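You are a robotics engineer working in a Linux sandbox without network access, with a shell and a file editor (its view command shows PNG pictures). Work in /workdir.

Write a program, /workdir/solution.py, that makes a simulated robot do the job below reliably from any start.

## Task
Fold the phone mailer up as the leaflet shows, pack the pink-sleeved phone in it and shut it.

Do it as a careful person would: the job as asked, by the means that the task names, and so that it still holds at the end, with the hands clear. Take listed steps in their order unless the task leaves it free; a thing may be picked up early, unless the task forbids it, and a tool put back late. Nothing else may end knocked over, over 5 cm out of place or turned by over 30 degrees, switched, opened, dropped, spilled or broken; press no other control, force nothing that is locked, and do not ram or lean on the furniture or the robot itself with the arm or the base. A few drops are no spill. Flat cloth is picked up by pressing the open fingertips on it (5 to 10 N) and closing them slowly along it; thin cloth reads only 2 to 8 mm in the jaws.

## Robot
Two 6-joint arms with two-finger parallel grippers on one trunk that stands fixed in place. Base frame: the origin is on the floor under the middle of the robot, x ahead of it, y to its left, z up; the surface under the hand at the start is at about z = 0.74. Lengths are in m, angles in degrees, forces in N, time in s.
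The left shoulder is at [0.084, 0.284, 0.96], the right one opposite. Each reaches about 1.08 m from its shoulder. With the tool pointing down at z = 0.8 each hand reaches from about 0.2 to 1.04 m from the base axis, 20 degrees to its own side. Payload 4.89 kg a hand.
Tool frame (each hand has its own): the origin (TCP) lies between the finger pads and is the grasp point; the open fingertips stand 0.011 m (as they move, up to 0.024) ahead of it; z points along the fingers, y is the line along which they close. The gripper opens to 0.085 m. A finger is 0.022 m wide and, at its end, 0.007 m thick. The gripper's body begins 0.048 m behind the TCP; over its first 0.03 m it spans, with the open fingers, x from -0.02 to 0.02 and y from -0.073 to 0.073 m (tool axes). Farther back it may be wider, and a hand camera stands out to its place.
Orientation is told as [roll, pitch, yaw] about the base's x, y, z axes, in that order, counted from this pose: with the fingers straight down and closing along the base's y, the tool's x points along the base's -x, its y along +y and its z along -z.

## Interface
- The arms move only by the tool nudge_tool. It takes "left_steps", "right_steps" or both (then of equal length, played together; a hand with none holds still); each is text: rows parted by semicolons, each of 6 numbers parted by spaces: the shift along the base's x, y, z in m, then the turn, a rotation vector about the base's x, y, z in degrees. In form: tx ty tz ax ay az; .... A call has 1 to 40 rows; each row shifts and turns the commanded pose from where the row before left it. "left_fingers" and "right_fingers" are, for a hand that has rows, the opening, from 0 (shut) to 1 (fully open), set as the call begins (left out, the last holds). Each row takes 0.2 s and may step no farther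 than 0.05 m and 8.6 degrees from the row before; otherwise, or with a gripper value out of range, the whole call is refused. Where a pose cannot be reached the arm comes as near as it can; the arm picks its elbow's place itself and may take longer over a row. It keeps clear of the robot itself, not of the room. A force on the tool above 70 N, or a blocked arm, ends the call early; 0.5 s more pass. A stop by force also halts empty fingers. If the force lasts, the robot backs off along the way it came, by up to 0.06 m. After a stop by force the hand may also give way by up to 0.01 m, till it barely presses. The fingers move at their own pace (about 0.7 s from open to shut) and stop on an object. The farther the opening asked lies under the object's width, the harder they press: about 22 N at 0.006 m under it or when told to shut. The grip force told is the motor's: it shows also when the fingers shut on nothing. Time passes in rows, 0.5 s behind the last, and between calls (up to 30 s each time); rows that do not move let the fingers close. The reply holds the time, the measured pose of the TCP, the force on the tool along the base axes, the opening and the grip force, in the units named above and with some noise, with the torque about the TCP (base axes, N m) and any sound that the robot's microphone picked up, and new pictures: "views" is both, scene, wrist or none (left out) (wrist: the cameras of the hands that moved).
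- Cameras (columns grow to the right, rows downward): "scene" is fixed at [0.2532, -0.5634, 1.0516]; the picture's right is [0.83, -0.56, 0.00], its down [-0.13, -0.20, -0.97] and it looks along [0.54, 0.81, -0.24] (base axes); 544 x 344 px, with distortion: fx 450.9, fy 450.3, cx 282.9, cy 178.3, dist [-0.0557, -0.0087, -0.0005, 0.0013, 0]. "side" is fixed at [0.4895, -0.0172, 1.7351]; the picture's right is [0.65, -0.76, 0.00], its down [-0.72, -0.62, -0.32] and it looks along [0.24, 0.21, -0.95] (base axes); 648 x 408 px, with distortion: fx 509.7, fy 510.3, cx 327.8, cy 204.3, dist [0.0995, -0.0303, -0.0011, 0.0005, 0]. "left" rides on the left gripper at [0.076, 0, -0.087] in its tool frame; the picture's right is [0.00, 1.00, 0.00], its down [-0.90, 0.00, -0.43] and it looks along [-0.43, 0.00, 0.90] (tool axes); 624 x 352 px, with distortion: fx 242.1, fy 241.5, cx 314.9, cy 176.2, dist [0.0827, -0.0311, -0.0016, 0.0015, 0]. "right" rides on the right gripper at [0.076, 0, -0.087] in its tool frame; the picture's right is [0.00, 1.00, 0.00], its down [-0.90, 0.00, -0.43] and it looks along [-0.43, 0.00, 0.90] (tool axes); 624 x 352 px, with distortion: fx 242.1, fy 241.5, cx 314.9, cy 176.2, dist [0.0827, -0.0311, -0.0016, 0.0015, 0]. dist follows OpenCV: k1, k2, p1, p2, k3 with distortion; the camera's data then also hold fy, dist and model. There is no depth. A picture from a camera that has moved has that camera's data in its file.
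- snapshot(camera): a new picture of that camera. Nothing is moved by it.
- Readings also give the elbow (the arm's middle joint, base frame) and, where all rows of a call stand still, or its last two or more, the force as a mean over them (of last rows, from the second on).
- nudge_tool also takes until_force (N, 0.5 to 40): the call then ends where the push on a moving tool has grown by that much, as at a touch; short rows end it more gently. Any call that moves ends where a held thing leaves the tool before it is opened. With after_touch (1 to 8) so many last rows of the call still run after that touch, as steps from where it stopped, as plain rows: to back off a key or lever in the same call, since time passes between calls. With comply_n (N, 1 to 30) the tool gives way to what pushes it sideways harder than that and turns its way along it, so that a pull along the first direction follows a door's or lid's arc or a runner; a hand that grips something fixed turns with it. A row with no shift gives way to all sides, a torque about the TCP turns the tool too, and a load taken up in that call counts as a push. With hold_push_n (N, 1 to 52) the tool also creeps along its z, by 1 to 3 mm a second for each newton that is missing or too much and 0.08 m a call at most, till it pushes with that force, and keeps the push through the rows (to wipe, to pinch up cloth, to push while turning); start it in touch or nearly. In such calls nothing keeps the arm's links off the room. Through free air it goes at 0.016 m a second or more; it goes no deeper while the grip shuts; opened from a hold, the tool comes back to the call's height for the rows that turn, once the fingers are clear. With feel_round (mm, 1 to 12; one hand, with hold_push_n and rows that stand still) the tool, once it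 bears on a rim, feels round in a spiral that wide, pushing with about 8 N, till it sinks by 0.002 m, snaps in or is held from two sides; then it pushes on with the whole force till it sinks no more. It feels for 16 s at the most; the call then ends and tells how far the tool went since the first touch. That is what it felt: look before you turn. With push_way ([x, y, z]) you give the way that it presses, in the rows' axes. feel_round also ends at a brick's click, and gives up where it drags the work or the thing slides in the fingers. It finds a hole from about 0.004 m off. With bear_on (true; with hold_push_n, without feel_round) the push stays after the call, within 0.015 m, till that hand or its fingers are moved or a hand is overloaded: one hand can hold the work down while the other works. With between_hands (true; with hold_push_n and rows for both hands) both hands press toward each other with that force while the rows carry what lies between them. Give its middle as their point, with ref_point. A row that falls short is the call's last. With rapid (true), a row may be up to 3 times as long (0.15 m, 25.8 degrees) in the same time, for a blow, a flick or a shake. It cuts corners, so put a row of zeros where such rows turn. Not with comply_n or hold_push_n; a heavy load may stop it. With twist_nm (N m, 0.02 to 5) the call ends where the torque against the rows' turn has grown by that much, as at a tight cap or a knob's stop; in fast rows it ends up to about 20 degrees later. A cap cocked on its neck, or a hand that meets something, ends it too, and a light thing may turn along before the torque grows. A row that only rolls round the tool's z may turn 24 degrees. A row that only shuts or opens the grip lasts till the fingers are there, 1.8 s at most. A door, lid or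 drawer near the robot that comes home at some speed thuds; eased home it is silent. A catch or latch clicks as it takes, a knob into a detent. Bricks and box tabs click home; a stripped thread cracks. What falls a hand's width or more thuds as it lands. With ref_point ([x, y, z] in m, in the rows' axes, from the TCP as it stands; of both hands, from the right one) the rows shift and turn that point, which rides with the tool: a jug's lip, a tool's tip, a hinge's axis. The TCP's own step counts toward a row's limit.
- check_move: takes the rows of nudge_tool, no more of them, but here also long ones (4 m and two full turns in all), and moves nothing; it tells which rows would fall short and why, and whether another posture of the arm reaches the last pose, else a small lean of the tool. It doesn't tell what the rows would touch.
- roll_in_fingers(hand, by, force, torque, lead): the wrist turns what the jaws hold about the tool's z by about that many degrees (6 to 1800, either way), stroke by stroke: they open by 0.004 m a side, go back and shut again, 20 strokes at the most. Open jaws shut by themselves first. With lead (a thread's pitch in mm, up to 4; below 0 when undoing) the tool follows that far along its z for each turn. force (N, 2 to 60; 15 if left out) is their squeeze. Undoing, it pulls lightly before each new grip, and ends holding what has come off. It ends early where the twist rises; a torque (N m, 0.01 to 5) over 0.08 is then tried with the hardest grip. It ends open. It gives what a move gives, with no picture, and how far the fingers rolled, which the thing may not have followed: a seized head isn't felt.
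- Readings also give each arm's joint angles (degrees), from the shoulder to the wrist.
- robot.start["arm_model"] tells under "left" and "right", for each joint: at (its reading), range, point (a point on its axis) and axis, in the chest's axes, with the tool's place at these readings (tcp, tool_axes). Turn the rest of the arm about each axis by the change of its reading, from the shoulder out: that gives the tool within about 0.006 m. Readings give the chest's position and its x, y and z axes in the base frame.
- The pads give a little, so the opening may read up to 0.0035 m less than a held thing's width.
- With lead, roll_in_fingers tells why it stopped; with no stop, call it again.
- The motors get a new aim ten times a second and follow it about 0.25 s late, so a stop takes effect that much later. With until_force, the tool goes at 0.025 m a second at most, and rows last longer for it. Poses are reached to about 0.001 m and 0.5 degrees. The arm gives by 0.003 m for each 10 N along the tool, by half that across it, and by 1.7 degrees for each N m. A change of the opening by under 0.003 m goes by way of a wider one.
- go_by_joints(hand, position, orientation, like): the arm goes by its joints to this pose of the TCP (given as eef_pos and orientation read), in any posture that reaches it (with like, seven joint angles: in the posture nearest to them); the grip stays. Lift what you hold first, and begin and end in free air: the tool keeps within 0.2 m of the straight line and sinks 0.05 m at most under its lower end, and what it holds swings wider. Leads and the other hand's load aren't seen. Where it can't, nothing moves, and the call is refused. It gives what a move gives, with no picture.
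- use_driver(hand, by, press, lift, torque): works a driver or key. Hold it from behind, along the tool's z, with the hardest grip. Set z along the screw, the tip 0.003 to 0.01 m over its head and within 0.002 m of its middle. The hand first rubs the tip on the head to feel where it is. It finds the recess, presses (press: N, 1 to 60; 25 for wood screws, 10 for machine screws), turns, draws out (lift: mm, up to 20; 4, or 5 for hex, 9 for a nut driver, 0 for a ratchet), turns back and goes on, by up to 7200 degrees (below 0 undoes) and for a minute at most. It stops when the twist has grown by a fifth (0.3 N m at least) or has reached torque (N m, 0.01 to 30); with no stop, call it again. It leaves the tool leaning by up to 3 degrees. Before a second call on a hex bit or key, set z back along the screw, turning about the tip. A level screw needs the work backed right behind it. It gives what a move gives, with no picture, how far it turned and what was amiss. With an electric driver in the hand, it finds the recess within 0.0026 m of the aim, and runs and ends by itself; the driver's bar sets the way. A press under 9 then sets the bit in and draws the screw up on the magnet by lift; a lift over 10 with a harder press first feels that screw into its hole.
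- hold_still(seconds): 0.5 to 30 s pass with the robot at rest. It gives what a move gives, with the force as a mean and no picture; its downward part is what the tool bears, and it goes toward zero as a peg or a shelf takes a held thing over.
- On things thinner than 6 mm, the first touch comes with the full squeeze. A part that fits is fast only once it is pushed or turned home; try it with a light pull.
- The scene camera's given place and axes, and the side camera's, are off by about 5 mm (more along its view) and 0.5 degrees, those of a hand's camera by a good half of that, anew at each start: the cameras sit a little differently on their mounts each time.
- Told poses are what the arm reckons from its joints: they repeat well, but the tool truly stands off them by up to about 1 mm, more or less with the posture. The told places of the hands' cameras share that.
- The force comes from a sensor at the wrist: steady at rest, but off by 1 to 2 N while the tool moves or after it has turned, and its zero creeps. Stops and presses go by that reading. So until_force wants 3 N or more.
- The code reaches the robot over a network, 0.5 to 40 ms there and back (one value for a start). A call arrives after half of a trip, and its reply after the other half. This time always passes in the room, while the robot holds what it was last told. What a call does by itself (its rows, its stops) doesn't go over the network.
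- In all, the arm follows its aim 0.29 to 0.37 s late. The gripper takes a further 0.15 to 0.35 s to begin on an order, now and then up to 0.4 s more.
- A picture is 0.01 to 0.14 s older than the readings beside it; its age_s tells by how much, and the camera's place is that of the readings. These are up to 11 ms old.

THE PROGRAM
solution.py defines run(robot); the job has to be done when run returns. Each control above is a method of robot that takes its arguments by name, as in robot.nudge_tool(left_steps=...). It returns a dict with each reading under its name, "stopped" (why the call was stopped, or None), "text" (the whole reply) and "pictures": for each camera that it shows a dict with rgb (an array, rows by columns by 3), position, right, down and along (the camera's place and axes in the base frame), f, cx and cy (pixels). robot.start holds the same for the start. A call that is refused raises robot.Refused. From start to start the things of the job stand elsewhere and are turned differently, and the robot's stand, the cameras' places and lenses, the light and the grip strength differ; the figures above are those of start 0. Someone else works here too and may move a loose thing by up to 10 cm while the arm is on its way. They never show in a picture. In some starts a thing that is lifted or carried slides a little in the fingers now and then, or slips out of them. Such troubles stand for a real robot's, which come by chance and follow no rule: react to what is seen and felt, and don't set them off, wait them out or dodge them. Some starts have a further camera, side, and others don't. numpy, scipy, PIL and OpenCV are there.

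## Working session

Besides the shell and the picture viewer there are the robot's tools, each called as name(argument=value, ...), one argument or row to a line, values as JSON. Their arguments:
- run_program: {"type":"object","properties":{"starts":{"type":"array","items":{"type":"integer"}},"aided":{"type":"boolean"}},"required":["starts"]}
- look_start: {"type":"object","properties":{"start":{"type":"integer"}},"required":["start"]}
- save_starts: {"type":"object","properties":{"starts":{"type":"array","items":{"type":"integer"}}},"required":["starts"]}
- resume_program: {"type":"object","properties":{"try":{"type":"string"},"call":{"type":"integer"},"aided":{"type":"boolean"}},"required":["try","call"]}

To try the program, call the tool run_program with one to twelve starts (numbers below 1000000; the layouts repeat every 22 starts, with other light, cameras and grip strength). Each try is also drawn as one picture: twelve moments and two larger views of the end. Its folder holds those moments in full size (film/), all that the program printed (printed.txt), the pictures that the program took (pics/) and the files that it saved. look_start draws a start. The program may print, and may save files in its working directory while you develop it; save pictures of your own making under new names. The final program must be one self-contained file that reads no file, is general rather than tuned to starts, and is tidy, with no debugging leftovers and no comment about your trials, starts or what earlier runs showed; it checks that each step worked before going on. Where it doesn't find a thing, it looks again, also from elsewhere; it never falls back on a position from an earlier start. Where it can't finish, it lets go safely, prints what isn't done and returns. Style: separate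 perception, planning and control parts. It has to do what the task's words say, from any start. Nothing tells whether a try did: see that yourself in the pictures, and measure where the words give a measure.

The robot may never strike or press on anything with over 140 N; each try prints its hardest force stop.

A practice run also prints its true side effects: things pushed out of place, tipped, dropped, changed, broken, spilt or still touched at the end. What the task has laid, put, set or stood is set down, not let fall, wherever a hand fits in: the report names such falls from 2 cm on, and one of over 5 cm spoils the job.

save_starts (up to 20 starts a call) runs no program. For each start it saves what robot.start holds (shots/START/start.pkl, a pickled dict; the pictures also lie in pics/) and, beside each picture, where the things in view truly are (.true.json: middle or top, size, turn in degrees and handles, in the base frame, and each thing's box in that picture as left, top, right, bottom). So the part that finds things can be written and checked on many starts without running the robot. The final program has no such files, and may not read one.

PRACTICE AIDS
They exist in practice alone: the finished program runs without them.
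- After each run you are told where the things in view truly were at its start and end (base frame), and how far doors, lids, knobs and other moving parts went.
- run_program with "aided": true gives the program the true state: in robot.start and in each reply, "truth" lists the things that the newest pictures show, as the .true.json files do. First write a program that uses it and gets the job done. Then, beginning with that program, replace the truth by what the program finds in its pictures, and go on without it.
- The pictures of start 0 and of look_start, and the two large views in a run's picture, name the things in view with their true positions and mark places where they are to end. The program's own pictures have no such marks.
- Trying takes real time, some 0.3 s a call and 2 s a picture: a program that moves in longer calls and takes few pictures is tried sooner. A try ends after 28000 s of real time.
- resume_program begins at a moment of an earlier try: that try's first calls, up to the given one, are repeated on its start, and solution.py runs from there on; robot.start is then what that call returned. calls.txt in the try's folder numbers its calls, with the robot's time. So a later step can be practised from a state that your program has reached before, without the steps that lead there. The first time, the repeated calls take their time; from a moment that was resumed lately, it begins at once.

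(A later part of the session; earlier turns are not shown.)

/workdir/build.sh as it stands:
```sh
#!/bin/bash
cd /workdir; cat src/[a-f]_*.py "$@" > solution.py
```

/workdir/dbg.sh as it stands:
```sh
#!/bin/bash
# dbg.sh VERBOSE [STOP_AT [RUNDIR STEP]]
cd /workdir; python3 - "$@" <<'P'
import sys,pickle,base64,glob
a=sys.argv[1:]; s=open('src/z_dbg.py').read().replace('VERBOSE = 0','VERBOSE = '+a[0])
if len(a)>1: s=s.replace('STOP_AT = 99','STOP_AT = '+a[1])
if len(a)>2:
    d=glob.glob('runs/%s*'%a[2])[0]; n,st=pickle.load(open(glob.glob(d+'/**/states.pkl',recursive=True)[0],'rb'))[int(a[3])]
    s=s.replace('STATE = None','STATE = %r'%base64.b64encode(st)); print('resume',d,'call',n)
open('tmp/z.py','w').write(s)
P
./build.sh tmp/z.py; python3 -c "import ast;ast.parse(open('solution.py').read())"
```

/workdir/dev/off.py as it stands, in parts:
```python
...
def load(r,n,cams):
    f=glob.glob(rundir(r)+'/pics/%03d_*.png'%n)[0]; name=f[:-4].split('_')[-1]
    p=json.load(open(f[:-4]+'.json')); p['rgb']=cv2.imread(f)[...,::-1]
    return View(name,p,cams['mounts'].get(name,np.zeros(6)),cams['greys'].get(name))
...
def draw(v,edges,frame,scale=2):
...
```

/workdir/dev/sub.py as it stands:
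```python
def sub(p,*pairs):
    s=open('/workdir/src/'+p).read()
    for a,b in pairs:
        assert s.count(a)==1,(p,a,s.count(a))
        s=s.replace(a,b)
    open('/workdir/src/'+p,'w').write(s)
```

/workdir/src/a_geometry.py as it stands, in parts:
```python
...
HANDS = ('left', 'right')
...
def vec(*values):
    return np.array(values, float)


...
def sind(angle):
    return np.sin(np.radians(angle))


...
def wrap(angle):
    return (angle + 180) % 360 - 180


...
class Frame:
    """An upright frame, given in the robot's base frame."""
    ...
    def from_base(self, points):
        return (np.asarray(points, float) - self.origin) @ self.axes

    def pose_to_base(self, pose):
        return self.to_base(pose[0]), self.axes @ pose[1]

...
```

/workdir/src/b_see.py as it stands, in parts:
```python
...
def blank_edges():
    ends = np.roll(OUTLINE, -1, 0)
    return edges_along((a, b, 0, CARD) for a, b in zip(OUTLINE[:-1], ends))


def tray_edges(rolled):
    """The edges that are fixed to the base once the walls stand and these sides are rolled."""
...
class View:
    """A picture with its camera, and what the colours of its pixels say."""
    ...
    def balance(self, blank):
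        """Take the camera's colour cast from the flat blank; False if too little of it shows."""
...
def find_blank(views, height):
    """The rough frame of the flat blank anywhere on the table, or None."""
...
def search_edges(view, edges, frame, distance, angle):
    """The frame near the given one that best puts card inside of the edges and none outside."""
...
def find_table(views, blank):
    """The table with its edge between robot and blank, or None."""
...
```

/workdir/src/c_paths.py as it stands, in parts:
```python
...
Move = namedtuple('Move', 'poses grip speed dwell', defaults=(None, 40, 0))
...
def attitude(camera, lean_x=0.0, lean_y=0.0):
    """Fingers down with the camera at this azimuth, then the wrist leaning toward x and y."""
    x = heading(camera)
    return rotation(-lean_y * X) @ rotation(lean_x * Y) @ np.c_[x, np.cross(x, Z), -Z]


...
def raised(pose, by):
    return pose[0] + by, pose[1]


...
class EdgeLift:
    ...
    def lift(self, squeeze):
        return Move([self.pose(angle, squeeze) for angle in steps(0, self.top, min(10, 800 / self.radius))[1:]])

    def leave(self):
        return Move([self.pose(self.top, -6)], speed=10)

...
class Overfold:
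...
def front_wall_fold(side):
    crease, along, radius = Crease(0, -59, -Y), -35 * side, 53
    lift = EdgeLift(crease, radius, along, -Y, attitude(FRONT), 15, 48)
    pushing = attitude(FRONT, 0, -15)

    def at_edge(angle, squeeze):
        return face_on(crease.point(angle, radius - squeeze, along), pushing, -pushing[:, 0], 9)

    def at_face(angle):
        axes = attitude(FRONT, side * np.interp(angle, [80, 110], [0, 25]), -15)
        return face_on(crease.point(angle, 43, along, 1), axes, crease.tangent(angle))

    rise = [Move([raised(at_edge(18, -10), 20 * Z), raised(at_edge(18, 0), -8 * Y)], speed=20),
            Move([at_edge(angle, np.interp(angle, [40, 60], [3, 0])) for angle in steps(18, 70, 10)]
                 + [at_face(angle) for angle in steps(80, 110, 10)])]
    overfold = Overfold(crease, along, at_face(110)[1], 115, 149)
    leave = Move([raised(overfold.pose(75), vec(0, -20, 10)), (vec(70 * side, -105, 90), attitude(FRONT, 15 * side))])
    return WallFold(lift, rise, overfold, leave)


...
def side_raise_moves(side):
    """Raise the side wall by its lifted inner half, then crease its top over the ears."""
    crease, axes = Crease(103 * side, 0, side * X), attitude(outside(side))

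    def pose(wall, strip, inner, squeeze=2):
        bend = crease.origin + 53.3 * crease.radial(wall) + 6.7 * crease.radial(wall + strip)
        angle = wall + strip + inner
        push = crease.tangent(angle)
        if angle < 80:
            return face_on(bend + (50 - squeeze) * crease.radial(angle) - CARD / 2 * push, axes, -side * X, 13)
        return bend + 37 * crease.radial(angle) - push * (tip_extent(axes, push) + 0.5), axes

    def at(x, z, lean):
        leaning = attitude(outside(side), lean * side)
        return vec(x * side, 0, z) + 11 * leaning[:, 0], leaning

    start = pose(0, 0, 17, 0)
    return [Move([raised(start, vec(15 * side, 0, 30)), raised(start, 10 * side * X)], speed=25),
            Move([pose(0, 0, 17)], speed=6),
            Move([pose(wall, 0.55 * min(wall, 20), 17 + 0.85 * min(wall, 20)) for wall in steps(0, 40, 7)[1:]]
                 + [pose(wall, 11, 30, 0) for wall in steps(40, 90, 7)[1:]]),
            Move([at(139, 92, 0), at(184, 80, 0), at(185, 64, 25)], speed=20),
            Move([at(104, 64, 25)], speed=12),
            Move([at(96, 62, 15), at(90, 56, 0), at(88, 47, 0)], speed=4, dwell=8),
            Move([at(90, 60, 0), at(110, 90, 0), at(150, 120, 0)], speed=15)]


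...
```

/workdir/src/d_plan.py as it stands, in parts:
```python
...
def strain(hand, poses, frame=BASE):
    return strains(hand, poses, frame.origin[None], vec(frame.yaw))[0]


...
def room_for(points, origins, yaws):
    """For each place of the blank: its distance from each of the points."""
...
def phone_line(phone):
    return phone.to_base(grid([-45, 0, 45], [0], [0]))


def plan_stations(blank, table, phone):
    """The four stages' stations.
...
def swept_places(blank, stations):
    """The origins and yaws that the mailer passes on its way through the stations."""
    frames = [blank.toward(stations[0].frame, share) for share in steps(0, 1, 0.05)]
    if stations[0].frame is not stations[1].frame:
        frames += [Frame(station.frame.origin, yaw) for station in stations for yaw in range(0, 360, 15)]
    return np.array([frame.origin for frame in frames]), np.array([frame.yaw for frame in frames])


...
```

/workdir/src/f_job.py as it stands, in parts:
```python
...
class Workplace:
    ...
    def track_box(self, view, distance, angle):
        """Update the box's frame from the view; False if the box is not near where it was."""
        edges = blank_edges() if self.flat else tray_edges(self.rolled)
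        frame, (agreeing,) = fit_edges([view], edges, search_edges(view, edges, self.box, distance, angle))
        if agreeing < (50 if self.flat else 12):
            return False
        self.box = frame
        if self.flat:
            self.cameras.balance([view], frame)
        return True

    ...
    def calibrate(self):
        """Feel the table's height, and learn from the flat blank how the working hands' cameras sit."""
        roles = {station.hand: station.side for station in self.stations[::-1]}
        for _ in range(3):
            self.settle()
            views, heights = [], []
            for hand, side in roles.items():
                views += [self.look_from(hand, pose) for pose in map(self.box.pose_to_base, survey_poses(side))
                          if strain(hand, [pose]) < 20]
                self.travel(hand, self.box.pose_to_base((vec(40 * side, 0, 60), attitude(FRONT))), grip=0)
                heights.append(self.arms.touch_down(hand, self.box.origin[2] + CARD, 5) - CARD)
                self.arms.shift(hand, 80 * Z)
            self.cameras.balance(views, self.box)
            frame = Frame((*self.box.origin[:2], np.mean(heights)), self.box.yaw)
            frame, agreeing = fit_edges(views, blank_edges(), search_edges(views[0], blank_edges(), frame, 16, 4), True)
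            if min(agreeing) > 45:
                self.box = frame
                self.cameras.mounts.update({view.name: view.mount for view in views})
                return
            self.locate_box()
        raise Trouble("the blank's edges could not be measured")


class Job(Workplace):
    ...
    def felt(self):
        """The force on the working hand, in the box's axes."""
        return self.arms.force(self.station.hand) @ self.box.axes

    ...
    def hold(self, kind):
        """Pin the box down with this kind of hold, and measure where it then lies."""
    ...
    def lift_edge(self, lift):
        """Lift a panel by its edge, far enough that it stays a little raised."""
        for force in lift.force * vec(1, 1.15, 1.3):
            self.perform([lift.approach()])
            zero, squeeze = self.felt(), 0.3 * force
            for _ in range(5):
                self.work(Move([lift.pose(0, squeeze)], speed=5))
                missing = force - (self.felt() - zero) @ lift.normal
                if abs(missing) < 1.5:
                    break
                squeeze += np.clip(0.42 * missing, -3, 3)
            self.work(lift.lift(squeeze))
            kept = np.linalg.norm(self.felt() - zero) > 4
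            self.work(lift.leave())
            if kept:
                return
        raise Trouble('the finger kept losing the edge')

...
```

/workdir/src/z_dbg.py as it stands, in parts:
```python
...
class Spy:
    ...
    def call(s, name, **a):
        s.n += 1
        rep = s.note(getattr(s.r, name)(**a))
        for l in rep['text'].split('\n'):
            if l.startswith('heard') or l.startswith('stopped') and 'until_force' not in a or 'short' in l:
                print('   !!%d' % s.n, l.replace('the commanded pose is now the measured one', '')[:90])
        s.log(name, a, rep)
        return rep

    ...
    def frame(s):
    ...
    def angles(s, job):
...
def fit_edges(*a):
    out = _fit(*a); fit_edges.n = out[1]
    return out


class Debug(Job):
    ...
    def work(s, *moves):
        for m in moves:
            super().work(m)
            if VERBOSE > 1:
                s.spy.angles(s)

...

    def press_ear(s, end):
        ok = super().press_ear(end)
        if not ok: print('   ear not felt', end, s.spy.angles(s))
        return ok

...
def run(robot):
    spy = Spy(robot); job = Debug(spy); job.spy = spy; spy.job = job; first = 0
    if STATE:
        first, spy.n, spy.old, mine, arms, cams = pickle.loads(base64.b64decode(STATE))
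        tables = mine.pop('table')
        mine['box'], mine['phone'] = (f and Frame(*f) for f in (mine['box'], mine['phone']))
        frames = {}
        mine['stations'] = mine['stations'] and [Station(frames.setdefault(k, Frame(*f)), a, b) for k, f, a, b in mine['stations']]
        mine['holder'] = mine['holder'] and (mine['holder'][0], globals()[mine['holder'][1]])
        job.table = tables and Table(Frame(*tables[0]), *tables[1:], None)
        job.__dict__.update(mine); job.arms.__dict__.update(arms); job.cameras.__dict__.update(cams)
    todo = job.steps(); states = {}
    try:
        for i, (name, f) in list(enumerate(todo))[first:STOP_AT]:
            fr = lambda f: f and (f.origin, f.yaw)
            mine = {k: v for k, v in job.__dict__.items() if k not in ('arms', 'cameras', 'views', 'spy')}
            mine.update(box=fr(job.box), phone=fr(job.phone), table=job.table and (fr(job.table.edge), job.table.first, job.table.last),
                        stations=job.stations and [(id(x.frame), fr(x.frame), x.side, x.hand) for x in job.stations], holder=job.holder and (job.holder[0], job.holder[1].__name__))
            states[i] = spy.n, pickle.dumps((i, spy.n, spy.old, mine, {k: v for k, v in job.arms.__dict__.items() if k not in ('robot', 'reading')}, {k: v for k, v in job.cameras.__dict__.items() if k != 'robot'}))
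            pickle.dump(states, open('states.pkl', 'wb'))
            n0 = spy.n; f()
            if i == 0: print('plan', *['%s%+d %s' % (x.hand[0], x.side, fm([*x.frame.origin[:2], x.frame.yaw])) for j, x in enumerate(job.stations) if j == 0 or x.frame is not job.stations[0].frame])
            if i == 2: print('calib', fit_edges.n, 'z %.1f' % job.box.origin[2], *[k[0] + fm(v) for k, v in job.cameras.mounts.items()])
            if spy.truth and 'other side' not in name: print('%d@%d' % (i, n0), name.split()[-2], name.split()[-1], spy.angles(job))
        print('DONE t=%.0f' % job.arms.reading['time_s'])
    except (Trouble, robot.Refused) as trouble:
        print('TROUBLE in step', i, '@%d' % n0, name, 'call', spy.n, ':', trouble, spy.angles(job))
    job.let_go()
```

```bash
cd /workdir; head -75 runs/043*/log.txt; ./dbg.sh 2 4 042_start28 3
```

```text
191 n l(159.7 -58.8 169.3) F(-0.9 5.2 0.3) o0 H(-4.3 -1.8 27.2) LFE=98 LBE=94 FW=92 BW=90 L=-21 RBE=100 RFE=96
192 n l(231.2 1.1 0.2) F(-1.5 6.8 4.8) o0 H(-4.1 -2.6 27.2)
193 s err(-1.5 2.9 -0.0)
194 n l(226.9 0.8 0.7) F(15.4 4.3 1.8) o0 H(-4.6 -2.1 27.2)
195 s err(-1.5 2.9 -0.0)
196 n l(226.9 0.8 0.6) F(10.5 3.7 3.0) o0 H(-4.1 -2.0 27.0)
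197 s err(-1.3 3.0 0.0)
198 n l(203.2 0.7 45.8) F(6.4 7.3 6.0) o0 H(-3.8 -1.9 26.5) RIW=46 RWT=12
199 s err(-1.3 3.0 0.0)
200 n l(203.9 0.8 49.2) F(0.3 6.1 0.5) o0 H(-4.0 -2.2 26.7) RIW=18 RWT=-0
201 s err(-1.3 3.0 0.0)
202 n l(232.1 0.2 0.6) F(-0.3 5.5 0.6) o0 H(-4.5 -2.0 27.1)
203 s err(-1.3 3.0 0.0)
204 n l(224.0 0.1 2.5) F(9.5 5.0 3.8) o0 H(-4.1 -2.0 26.8) RIW=20
205 s err(-1.3 3.0 0.0)
206 n l(83.6 0.7 94.6) F(1.2 5.9 0.8) o0 H(-4.0 -2.6 26.5) RIW=34 RWT=9 ROW=91
207 s err(-1.5 2.9 -0.0)
208 n l(194.4 0.4 58.7) F(-0.1 5.7 0.8) o0 H(-4.4 -2.4 27.1) RIW=20 RWT=2 ROW=43
209 s err(-1.5 2.9 -0.0)
210 n l(114.6 1.1 58.2) F(3.7 5.5 0.0) o0 H(-3.6 -2.1 26.7) ROW=91
211 s err(-1.5 2.9 -0.0)
212 n l(107.8 0.6 58.9) F(21.1 10.2 26.8) o0 H(-5.9 -1.3 26.9) RWT=59 RBE=111 RFE=111
213 h l(107.3 0.4 58.4) F(19.8 8.9 25.4) o0 H(-7.4 -1.4 27.5) RWT=65 RBE=100 RFE=99
214 s err(-0.3 3.2 -0.1)
215 n l(160.7 1.5 119.5) F(-0.3 5.9 1.0) o0 H(-7.8 -1.2 27.8) RWT=36 ROW=52
216 s err(-0.3 3.2 -0.1)
217 n l(158.2 -57.7 169.4) F(-0.1 -6.6 -2.6) o56 H(-7.1 -0.8 28.1) RFE=96
218 n l(170.5 2.3 60.3) F(0.6 -7.1 -2.3) o56 H(-8.0 -0.3 28.4)
219 s err(-0.8 3.3 0.0)
220 n l(86.8 2.3 47.1) F(0.6 -6.6 -2.3) o56 H(-6.5 -1.0 27.2) RWT=49 RIW=26 ROW=91
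221 s err(-0.8 3.3 0.0)
222 n l(83.8 2.3 39.6) F(0.2 -5.7 -1.1) o49 H(-5.9 -0.8 27.3) RWT=64 RIW=36
223 s err(-0.8 3.3 0.0)
224 n l(85.5 1.9 32.6) F(0.6 -5.5 0.2) o40 H(-0.5 -1.7 1.5) RWT=68 RIW=55 STOP stopped in row 3 (left hand): the held thing left the tool; 
225 n l(85.8 0.5 33.2) F(1.4 -4.9 -1.9) o40 H(-5.9 -1.2 28.4) RIW=53
226 s err(-0.7 3.5 0.1)
227 n l(88.2 0.2 23.9) F(3.1 -6.2 2.4) o36 H(-5.7 -1.2 28.3) RIW=67 RWT=74 RBE=97
228 s err(-0.8 3.7 0.2)
229 n l(88.8 0.4 6.8) F(3.4 -4.5 -2.1) o40 H(-6.0 -1.3 28.1) RIW=117 ROW=86 RBE=89 RWT=21 RFE=89
230 s err(-0.8 3.7 0.2)
231 n l(96.2 0.2 5.8) F(5.5 -4.4 -2.5) o23 H(-3.1 -1.3 28.1) RIW=113 ROW=90 RWT=49
232 s err(-2.6 3.9 0.2)
233 n l(100.2 0.2 6.1) F(5.3 -3.5 -1.9) o14 H(-4.0 -1.4 28.2) RIW=118 RWT=56
234 s err(-2.5 4.0 0.3)
235 n l(102.3 0.3 5.9) F(6.3 -5.9 -2.5) o10 H(-4.3 -1.6 28.0) RIW=119 RWT=60
236 s err(-2.5 4.0 0.3)
237 n l(102.0 0.5 6.3) F(-1.6 -6.8 -3.1) o13 H(-3.7 -1.5 28.0) RIW=116
238 s err(-2.5 4.0 0.3)
239 n l(100.1 -0.3 6.3) F(-0.2 -5.9 -1.8) o24 H(-3.5 -1.3 27.9) RIW=108
240 s err(-2.6 3.9 0.2)
241 n l(99.7 0.8 86.5) F(0.2 -6.4 -2.7) o24 H(-3.2 -2.1 27.7) RIW=67 RWT=39 ROW=52
242 s err(-2.6 3.9 0.2)
243 n l(160.0 -60.0 170.2) F(-0.6 5.8 0.4) o0 H(-2.9 -1.4 27.9)
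244 n l(97.8 -0.2 110.3) F(0.0 6.2 0.2) o0 H(-2.5 -1.7 26.8)
245 s err(-2.6 3.9 0.2)
246 n l(97.4 -0.2 64.2) F(-0.3 5.8 1.1) o0 H(-2.9 -1.3 28.0) RIW=73 RWT=41 ROW=50
247 s err(-2.6 3.9 0.2)
248 n l(97.7 -0.2 56.5) F(-3.8 12.5 22.7) o0 H(-1.4 -1.7 26.5) RIW=85 RWT=38
249 h l(97.8 -0.3 56.4) F(-2.9 11.8 22.6) o0 H(-1.2 -1.8 26.5) RBE=92
250 s err(-2.6 3.9 0.2)
251 n l(98.2 -0.4 100.1) F(-0.5 5.5 0.3) o0 H(-2.6 -1.8 27.2) RIW=67
252 s err(-2.6 3.9 0.2)
253 n l(159.1 -58.6 170.4) F(-0.2 -7.0 -2.3) o55 H(-2.6 -1.4 27.5)
254 n l(171.4 1.1 61.2) F(0.2 -7.5 -3.0) o55 H(-3.6 -1.8 28.4)
255 s err(-2.7 4.1 0.3)
256 n l(87.9 1.6 49.5) F(5.0 -6.6 -1.5) o56 H(-1.9 -1.2 27.6) ROW=90
257 s err(-2.7 4.1 0.3)
258 n l(85.1 1.1 40.0) F(4.7 -7.0 -3.0) o49 H(-2.4 -1.5 27.9) RFE=92
259 s err(-2.6 3.9 0.2)
260 n l(87.0 1.4 32.6) F(6.5 -6.5 -2.3) o41 H(-2.9 -1.2 27.7) RWT=45 RIW=78
261 s err(-2.6 3.9 0.2)
262 n l(89.3 1.0 24.6) F(6.0 -5.8 2.6) o36 H(-2.1 -1.4 27.4) RIW=89 RWT=51
263 s err(-2.6 3.9 0.2)
264 n l(89.6 0.7 8.6) F(5.5 -6.2 2.2) o36 H(-2.7 -1.3 27.9) RIW=95
265 s err(-2.6 3.9 0.2)
resume runs/042_start28 call 107
```

```bash
cd /workdir; grep -n "WT=" runs/033*/printed.txt | cut -c1-170 | head -24; echo; grep -n -B1 -A1 "WT=" runs/038*/printed.txt | cut -c1-150 | head -30
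```

```text
2:  <> box -0.0 0.0 1.0 -130.0 0 BW=87 FW=89 LBE=-30 LFE=-35 L=-25 RBE=98 RFE=98 RIW=28 RLW=1 ROW=90 RWT=70
5:  <> RIW=34 RWT=84
7:  <> RBE=93 RFE=94 RIW=42 RWT=98
11:  <> RBE=89 RFE=89 RIW=73 ROW=89 RWT=90
13:  <> RIW=99 RWT=73
15:  <> RIW=108 ROW=90 RWT=72
18:  <open> RIW=102 RWT=77

30-   !!220 heard: click, click
31:10@182 side wall err(-0.4 -1.1 -0.2) BW=86 FW=90 RBE=90 RFE=90 RIW=91 ROW=90 RWT=88
32-   track230 l 24 [80] True err(-0.2 0.2 -0.1)
--
35-   !!276 heard: click, click
36:12@226 side wall err(0.6 -0.5 -0.1) LBE=90 LFE=90 LIW=92 LOW=90 LWT=88
37-13@279 the lid err(0.5 -1.5 0.4) BW=88 LLW=101 L=-23
```

```bash
cd /workdir; cat > dev/cases.py <<'E'
# cases.py RUNGLOB [draw case numbers] : re-run the tracker on the recorded cases
exec(open('/workdir/dev/off.py').read())
I=[]; show=[int(a) for a in sys.argv[2:]]
for d in sorted(glob.glob('/workdir/runs/%s*'%sys.argv[1])):
    out=[]
    for f in sorted(glob.glob(d+'/case*.pkl')):
        n=int(f[-8:-4])//4
        if show and n not in show: continue
        name,pic,mount,grey,prior,flat,rolled,dist,ang,truth,ok,res=pickle.load(open(f,'rb'))
        v=View(name,pic,mount,grey); e=blank_edges() if flat else tray_edges(rolled)
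        fr,a=fit_edges([v],e,search_edges(v,e,Frame(*prior),dist,ang))
        err=(*Frame(*truth).from_base(fr.origin)[:2],wrap(fr.yaw-truth[1])) if truth else (0,0,0)
        out.append('%d%s[%d](%.1f %.1f %.1f)'%(n,'F' if flat else 'T%d'%len(rolled),a[0],*err))
        if show: I.append(draw(v,e,fr))
    print(d[-11:],*out)
if I: cv2.imwrite('/workdir/tmp/v.png',np.vstack(I))
E
python3 dev/cases.py 042
```

```text
042_start24 7F[127](4.3 2.1 -0.2) 26F[126](4.5 1.0 -0.2) 38F[90](5.5 -0.4 0.1) 79F[78](1.3 0.3 0.4) 88F[66](0.8 0.1 0.4) 109T0[37](0.4 -0.4 0.1) 118T0[20](0.6 0.0 0.0) 138T0[37](0.5 0.5 0.5) 147T0[27](0.8 0.7 0.2) 173T0[41](0.4 0.5 0.2) 182T0[29](0.3 0.5 0.4) 261T1[57](1.7 0.6 0.3) 270T1[25](1.1 0.8 0.3)
042_start25 7F[137](3.6 -0.5 -0.0) 27F[130](3.7 0.1 -0.3) 41F[99](1.1 -2.2 -0.6) 81F[63](1.7 0.8 0.2) 92F[92](0.5 -0.5 0.3) 103F[92](0.9 -0.7 0.3) 107F[68](1.2 0.5 0.1) 118F[93](0.9 -0.7 0.4) 122F[69](0.9 0.6 0.3) 130F[57](1.1 0.6 0.3) 153T0[25](-0.9 0.2 0.5) 161T0[24](-0.9 0.1 0.4) 181T0[25](-0.6 1.0 0.2) 190T0[25](-1.1 0.5 0.3) 216T0[38](1.1 -0.2 0.4) 225T0[28](1.5 0.3 0.2) 285T1[60](-0.5 0.6 0.4) 294T1[26](-1.1 0.2 0.4)
042_start26 7F[83](0.4 -2.0 0.1) 23F[72](0.7 -2.3 -0.0) 34F[74](2.8 -5.1 0.5) 57F[71](0.6 -1.0 -0.3) 66F[69](0.6 -1.0 -0.3) 87T0[25](-0.6 -0.4 -0.0) 96T0[26](-0.7 -0.6 0.1) 116T0[25](-0.5 -0.2 -0.3) 125T0[25](-0.4 -0.7 -0.3) 158T0[25](0.8 2.5 -0.1) 162T0[25](-0.2 2.5 0.0) 171T0[25](-0.1 2.9 -0.1)
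042_start28 7F[77](5.1 1.4 0.1) 44F[79](2.7 1.9 0.4) 55F[51](-1.0 1.7 0.3) 67F[76](-2.9 1.1 -0.1) 78F[70](-3.4 1.0 0.0) 78F[49](-3.4 1.0 0.0) 78F[49](-3.4 1.0 0.0) 89F[71](-3.2 -0.2 -0.2) 111F[39](-0.4 0.7 -0.1) 114F[78](-0.2 0.2 0.1) 125F[75](-0.6 -0.1 0.2) 129F[36](-0.7 0.7 0.1) 132F[78](-0.8 0.1 0.2) 141F[78](-0.6 -0.2 0.2)
042_start29 7F[79](0.7 2.5 0.2) 24F[84](1.3 2.5 0.3) 35F[89](2.3 1.3 0.2) 47F[60](3.1 0.2 0.3) 58F[82](6.2 -0.3 0.2) 69F[67](6.1 -0.4 0.2) 109F[67](0.5 -0.8 -0.1) 118F[65](1.0 -1.3 0.2) 140T0[28](1.2 -1.1 -0.1) 149T0[26](1.3 -0.5 -0.2) 169T0[29](1.1 -0.4 -0.0) 178T0[25](1.4 0.2 -0.5) 204T0[29](0.7 -0.0 -0.2) 213T0[26](-0.1 0.4 -0.5) 272T1[62](1.2 0.3 -0.4) 280T1[27](1.4 0.5 -0.5) 340T2[65](0.5 0.6 -0.3) 349T2[38](0.8 0.5 -0.4) 399T2[65](0.9 0.8 -0.6) 408T2[64](0.3 1.0 -0.7) 423T2[65](0.9 0.7 -0.6)
```

```bash
cd /workdir; python3 dev/cases.py 042_start26 171 >/dev/null; cp tmp/v.png tmp/v1.png;  python3 dev/cases.py 042_start28 111 >/dev/null; python3 -c "
import cv2,numpy as np
cv2.imwrite('tmp/v.png',np.vstack([cv2.imread('tmp/v1.png'),cv2.imread('tmp/v.png')]))"
```

```text
(no output)
```

View /workdir/tmp/v.png

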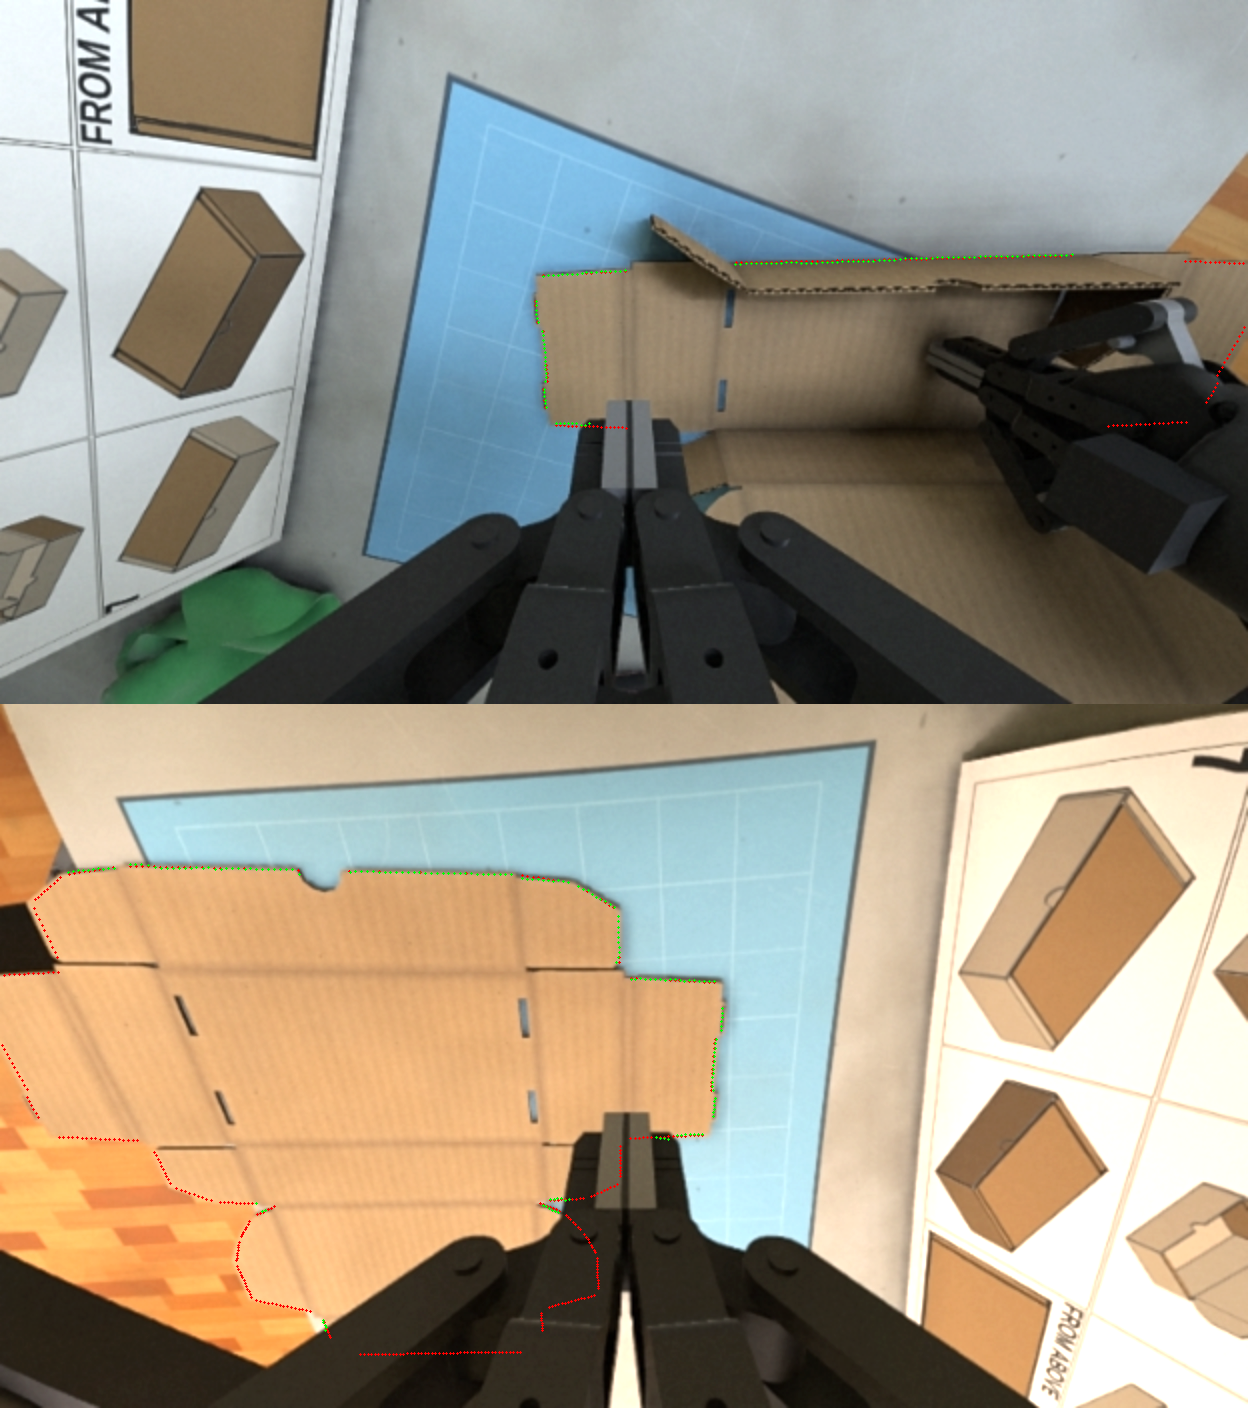

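```bash
cd /workdir; python3 - <<'E'
exec(open('dev/sub.py').read())
sub('c_paths.py',("""            Move([at(139, 92, 0), at(184, 80, 0), at(185, 64, 25)], speed=20),
            Move([at(104, 64, 25)], speed=12),
            Move([at(96, 62, 15), at(90, 56, 0), at(88, 47, 0)], speed=4, dwell=8),
            Move([at(90, 60, 0), at(110, 90, 0), at(150, 120, 0)], speed=15)]
""","""            Move([at(139, 92, 0), at(184, 82, 0), at(185, 69, 25)], speed=20),
            Move([at(104, 69, 25)], speed=12),
            Move([at(92, 66, 15), at(80, 61, 0), at(68, 60, 0)], speed=4),
            Move([at(68, 45, 0)], speed=3, dwell=8),
            Move([at(72, 62, 0), at(110, 90, 0), at(150, 120, 0)], speed=15)]
"""),("115, 149)","115, 146)"))
sub('f_job.py',("(50 if self.flat else 12)","(25 if self.flat else 12)"),("min(agreeing) > 45","min(agreeing) > 30"),
("""            kept = np.linalg.norm(self.felt() - zero) > 4
            self.work(lift.leave())
            if kept:
""","""            loaded = self.felt()
            self.work(lift.leave())
            if np.linalg.norm(self.felt() - loaded) > 2.5:
"""))
sub('z_dbg.py',("""            super().work(m)
""","""            if s.step == 3 and 13 < len(m.poses) < 16 and m.speed == 40:
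                for i in range(0, len(m.poses), 3): super().work(Move(m.poses[i:i + 3]))
            else:
                super().work(m)
"""),("n0 = spy.n; f()","n0 = spy.n; job.step = i; open('log.txt', 'a').write('# %d %s\\n' % (i, name)); f()"),
("    def press_ear(s, end):","""    def hold(s, kind):
        n = s.spy.n; super().hold(kind)
        if s.spy.n > n and s.spy.truth:
            old = dict(s.spy.old); s.spy.angles(s); s.spy.old = old

    def press_ear(s, end):"""),
("            if spy.truth and 'other side' not in name: print(","            if spy.truth and 'other side' not in name and i > 1: print("),
("            if l.startswith('heard') or l.startswith('stopped') and 'until_force' not in a or 'short' in l:","            if l.startswith('heard') or l.startswith('stopped') and 'until_force' not in a and 'left the tool' not in l or 'short' in l:"))
E
python3 - <<'E'
import json,glob
for n in (0,6,7,21):
    for f in sorted(glob.glob('/workdir/shots/%d/**/*scene*.true.json'%n,recursive=True))[:1]:
        T=json.load(open(f)); T=T if isinstance(T,list) else list(T.values())[0]
        print(n,[(t['name'],t['centre'],t['yaw']) for t in T if t['name'] in('phone mailer','pink-sleeved phone')])
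E
cat dev/dry.py | head -70; python3 dev/dry.py 21
```

```text
"""kinematic dry run of the final program; vision and forces are stubbed"""
import sys,json,glob,traceback
sys.path.insert(0,'/workdir/dev')
import fake
exec(''.join(open(f).read() for f in sorted(glob.glob('/workdir/src/[a-f]_*.py'))))
def plate(o,a,b,poly):
    poly=np.array(poly,np.float32); G=grid(steps(poly[:,0].min(),poly[:,0].max(),6),steps(poly[:,1].min(),poly[:,1].max(),6))
    G=np.array([g for g in G if cv2.pointPolygonTest(poly,tuple(map(float,g)),True)>-.5]); return o+G[:,:1]*a+G[:,1:]*b
def rect(a,b,c,d): return [(a,c),(b,c),(b,d),(a,d)]
def mailer(job):
    P={}; done=job.done
    if 'raise the back wall' in done:
        up=vec(0,sind(25),cosd(25)); fw=vec(0,-cosd(25),sind(25)); h=vec(0,61,54.4)
        P['back']=plate(vec(0,59,0),X,Z,rect(-100,100,0,53)); P['lid']=plate(h,X,up,rect(-92,92,0,115))
        f=46 if 'fold the tuck flap' in done else 0
        P['flap']=plate(h+115*up,X,up*cosd(f)+fw*sind(f),rect(-87,87,0,46))
        for s in(1,-1):
            a=100 if s in job.wings else 0
            P['wing%+d'%s]=plate(h+92*s*X,s*X*cosd(a)+fw*sind(a),up,[(0,3),(19,12),(33,31),(43,55),(43,94),(0,109)])
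    if 'raise the front wall' in done: P['front']=plate(vec(0,-59,0),X,Z,rect(-100,100,0,53))
    for s in job.rolled: P['side%+d'%s]=np.r_[plate(vec(103*s,0,0),Y,Z,rect(-56,56,0,56)),plate(vec(96*s,0,0),Y,Z,rect(-56,56,0,56))]
    return P
class Robot(fake.Fake):
    def __init__(s,k): super().__init__(k); s.near={}; s.low=[]
    def rep(s):
        o=super().rep(); o['text']='heard: click, click'
        for h in s.p: o[h+'_opening']={0:3,49:56}.get(round(s.g[h]),s.g[h])/1000; o[h+'_ft_force']=[0,0,0]
        return o
    def note(s,k,v,lim):
        if v<lim: s.near[k]=min(s.near.get(k,1e9),round(v))
    def nudge_tool(s,**a):
        s.n+=1; rows={h:[np.array(r.split(),float) for r in a[h+'_steps'].split(';')] for h in s.p if a.get(h+'_steps')}
        for h in rows:
            assert len(rows[h])<=40 and all(np.linalg.norm(r[:3])<=.05 and np.linalg.norm(r[3:])<=8.6 for r in rows[h])
            if a.get(h+'_fingers') is not None: s.g[h]=a[h+'_fingers']*85
        n=len(next(iter(rows.values()))); s.t+=.2*n+.5; J=s.job; M={k:J.box.to_base(v) for k,v in mailer(J).items()} if not J.moving else {}
        for i in range(n):
            for h in rows:
                r=rows[h][i]; s.p[h]=s.p[h]+r[:3]; s.R[h]=rotation(r[3:])@s.R[h]
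            if i%2 and i<n-1: continue
            K={h:fake.ik(h,s.p[h],s.R[h]) for h in s.p}; B={h:fake.solid(s.p[h],s.R[h],s.g[h]) for h in s.p}
            for h in rows:
                k=K[h]; s.note(h[0]+' reach',805-k['d']*1000,0); s.note(h[0]+' q6',170-abs(k['q'][5]),0)
                if abs(k['q'][5]-s.q6[h])>100: s.note(h[0]+' wrap',-1,0)
                s.q6[h]=k['q'][5]; s.note(h[0]+' wrist low',k['J4'][2]*1000-810,0)
                Q=fake.pts(B[h]); s.note(h[0]+' body low',fake.pts(B[h][2:6]+B[h][8:])[:,2].min()-748,0)
                if J.table: s.tmax=max(getattr(s,'tmax',-1e9),J.table.edge.from_base(np.r_[Q,fake.armballs(k)])[:,1].max())
                if J.stations and J.holder: L=J.box.from_base(Q); s.low.append(L[L[:,2]<26,:2])
                free=J.holder and J.holder[0]==h or not J.working
                for name,P in M.items():
                    touch=J.step[:14] in('fold a wing of','fold the tuck ','shut the lid') and name[:3] in('lid','win','fla') or J.step=='raise the back wall'
                    if free and not(J.step=='shut the lid' and J.holder and name[:4]=='side'): s.note(f'{h[0]} {name}',fake.dist(P,B[h]).min(),9)
                    elif not touch: s.note(f'{h[0]} work {name}',fake.dist(P,B[h] if name[:3] in('lid','win','fla') else B[h][2:6]+B[h][8:]).min(),5)
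            s.note('hands',min(fake.dist(fake.pts(B['left']),B['right']).min(),fake.dist(fake.pts(B['right']),B['left']).min()),10)
            L,R=fake.armballs(K['left']),fake.armballs(K['right'])
            s.note('arms',min(np.linalg.norm(L[:,None]-R,axis=2).min()-110,fake.dist(L,B['right']).min()-55,fake.dist(R,B['left']).min()-55),20)
        return s.rep()
Arms.press=lambda *a:None
def touch(s,h,z,f): p,A=s.pose(h); s.move(h,[(vec(*p[:2],z),A)]); return z
Arms.touch_down=touch
Cameras.view=lambda s,n:View(n,s.robot.start['pictures'][n],np.zeros(6)) if s.robot.n==0 else None
Cameras.balance0=Cameras.balance; Cameras.balance=lambda s,v,b:s.balance0(v,b) if v[0] else None
class Dry(Job):
    working=moving=False
    def track_box(s,*a): return True
    def locate_phone(s,v): s.phone=s.true; s.look_at_phone(s.phone.origin)
    def look_at_phone(s,near):
        hand=min(HANDS,key=lambda hand:np.linalg.norm(SHOULDERS[hand]-near)-150*(hand not in s.resting)); s.look_from(hand,overlook_pose(hand,near,70)); return s.phone
    def clear_the_way(s):
        s.table=s.table._replace(first=-600,bare=s.table.bare*0+1); sw=swept_places(s.box,s.stations)Traceback (most recent call last):
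  File "<stdin>", line 5, in <module>
TypeError: 'float' object is not iterable
Traceback (most recent call last):
  File "/workdir/dev/dry.py", line 95, in <module>
    f(); j.done.append(j.step)
    ~^^
  File "/workdir/dev/dry.py", line 71, in clear_the_way
    if room_for(phone_line(s.phone),*sw).min()<PHONE_ROOM: s.bring_phone(plan_parking(s.phone,s.table,sw,s.stations[-1]))
                                                           ~~~~~~~~~~~~~^^^^^^^^^^^^^^^^^^^^^^^^^^^^^^^^^^^^^^^^^^^^^^^^^
  File "<string>", line 1349, in bring_phone
  File "<string>", line 998, in plan_transfer
AttributeError: 'NoneType' object has no attribute 'origin'
```

```bash
cd /workdir; sed -n 70,110p dev/dry.py; cat > tmp/t2.py <<'E'
exec(open('/workdir/dev/off.py').read())
for n in range(22):
    f=sorted(glob.glob('/workdir/shots/%d/**/*.true.json'%n,recursive=True)); T={}
    for g in f:
        J=json.load(open(g)); J=[v for v in J.values() if isinstance(v,list) and v and isinstance(v[0],dict)][0] if isinstance(J,dict) else J
        T.update({t['name']:t for t in J})
    print(n,[(*np.rint(1000*vec(*T[k]['centre'][:2])).astype(int).tolist(),round(T[k]['yaw'])) for k in ('phone mailer','pink-sleeved phone') if k in T],end='; ')
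E
python3 tmp/t2.py
```

```text
        s.table=s.table._replace(first=-600,bare=s.table.bare*0+1); sw=swept_places(s.box,s.stations)
        if room_for(phone_line(s.phone),*sw).min()<PHONE_ROOM: s.bring_phone(plan_parking(s.phone,s.table,sw,s.stations[-1]))
    def calibrate(s):
        s.settle()
        for hand,side in {x.hand:x.side for x in s.stations[::-1]}.items():
            n=[s.look_from(hand,p) for p in map(s.box.pose_to_base,survey_poses(side)) if strain(hand,[p])<20]
            if len(n)<3: print('   only',len(n),'views',hand)
            s.travel(hand,s.box.pose_to_base((vec(40*side,0,60),attitude(FRONT))),grip=0)
    def carry(s,g): s.moving=True; h=super().carry(g); s.moving=False; s.carries+=1; return h
    def drag(s,g): s.drags+=1; return super().drag(g)
    def work(s,*m): s.working=True; super().work(*m); s.working=False
    def pin(s,k): super().pin(k); return True
    def lift_edge(s,l): s.perform(l.moves())
    def press_ear(s,e): super().press_ear(e); return True
    def is_packed(s,p): return True
    def overfold(s,o): s.work(*o.moves()); return True
    def fold_wing(s): super().fold_wing(); s.wings.append(s.station.side)
    def shut_lid(s):
        s.hold(rim_hold); m=shut_moves(s.station.side); s.perform(m); s.done=[]; s.park()
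if __name__=='__main__':
  for k in map(int,sys.argv[1:]):
    r=Robot(k); j=r.job=Dry(r); j.done=[]; j.wings=[]; j.drags=j.carries=0
    p=[t for t in r.T if t['name'].startswith('pink')][0]; j.true=Frame((*vec(*p['centre'][:2])*1000,740),p['yaw']+90)
    try:
        for j.step,f in j.steps()+[('end',j.let_go)]:
            f(); j.done.append(j.step)
            if r.near: print('  ',k,j.stage,j.step,r.near); r.near={}
    except Trouble as e: print('TROUBLE',j.step,e)
    L=np.vstack(r.low); d=room_for(np.c_[L,0*L[:,0]],np.zeros((1,3)),vec(0))[0]
    print(k,'calls',r.n,'t',round(r.t),'drags',j.drags,'carries',j.carries,'tmax %.0f'%r.tmax,'low out %.0f'%d.max(),L[d.argmax()].round(),flush=True)
0 [(734, 30, -112), (656, 398, -143)]; 1 [(759, 46, -129), (740, 314, 128)]; 2 [(763, -14, -110), (815, 348, 106)]; 3 [(745, -55, -77), (694, 408, 115)]; 4 [(607, 386, -50), (325, 658, -106)]; 5 [(752, 131, -71), (857, 428, 55)]; 6 [(436, -632, -109), (694, -310, -59)]; 7 [(778, 250, 151), (699, 498, 66)]; 8 [(479, -571, -108), (674, -317, -116)]; 9 [(719, 25, -92), (719, 349, 103)]; 10 [(745, 48, -83), (760, 317, -111)]; 11 [(566, -563, -151), (682, -351, 13)]; 12 [(742, 14, -109), (818, 293, -158)]; 13 [(731, -47, -76), (792, 327, 166)]; 14 [(738, 37, -88), (750, 340, 159)]; 15 [(722, -26, -77), (868, 244, -118)]; 16 [(765, -33, -116), (781, 383, -30)]; 17 [(719, 6, -80), (782, 346, 81)]; 18 [(766, 121, -65), (847, 350, 137)]; 19 [(716, 64, -65), (769, 411, 91)]; 20 [(750, 47, -71), (863, 332, 100)]; 21 [(767, -242, -170), (956, -20, 170)]; 
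```

```bash
cd /workdir; cat > tmp/t3.py <<'E'
exec(open('/workdir/dev/off.py').read())
S=pickle.load(open('shots/21/start.pkl','rb')); V=[View(n,S['pictures'][n],np.zeros(6)) for n in ('left','right','scene')]
b=find_blank(V,740); [v.balance(b) for v in V]; T=find_table(V,b); ph=Frame((956,-20,740),260)
print(b.origin,b.yaw,T.edge.origin,T.edge.yaw,T.first,T.last,'phone in table',T.edge.from_base(ph.origin),'blank',T.edge.from_base(b.origin))
st=plan_stations(b,T,ph); [print(T.edge.from_base(s.frame.origin),s.frame.yaw,s.side,s.hand) for s in st]
sw=swept_places(b,st); print(room_for(phone_line(ph),*sw).min(), room_for(phone_line(ph),b.origin[None],vec(b.yaw)).min())
for h in HANDS:
  for lean in (0,15,-15,30,-30,40,-40):
    for ly in (0,10,-10):
      for cam in (0,180):
        e=ph.pose_to_base((vec(lean*2/3,0,8+11*abs(sind(lean))),attitude(cam,lean,ly))); s=strain(h,[e,raised(e,85*Z)])
        if s<99: print(h,lean,ly,cam,round(s,1),end=' | ')
cv2.imwrite('tmp/v.png',np.hstack([cv2.resize(S['pictures'][n]['rgb'][...,::-1],(624,380)) for n in ('scene','side') if n in S['pictures']]))
E
python3 tmp/t3.py
```

```text
[ 765. -240.  740.] 192.0 [ 658.8 -134.1  740. ] -44.91797079220284 -490.0 570.0 phone in table [129.9 290.6   0. ] blank [150.  -0.   0.]
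[110. -20.   0.] 255.08202920779718 1 right
[ 130. -145.    0.] 105.08202920779716 -1 right
[ 100. -145.    0.] 245.08202920779718 1 right
[ 140. -170.    0.] 125.08202920779716 -1 right
0.0 65.43295610811793
right 15 -10 0 16.7 | right 15 -10 180 16.7 | right 30 0 0 16.9 | right 30 0 180 16.9 | right 30 -10 0 0.0 | right 30 -10 180 0.0 | right 40 0 0 1.9 | right 40 0 180 1.9 | right 40 -10 0 0.0 | right 40 -10 180 0.0 | 
```

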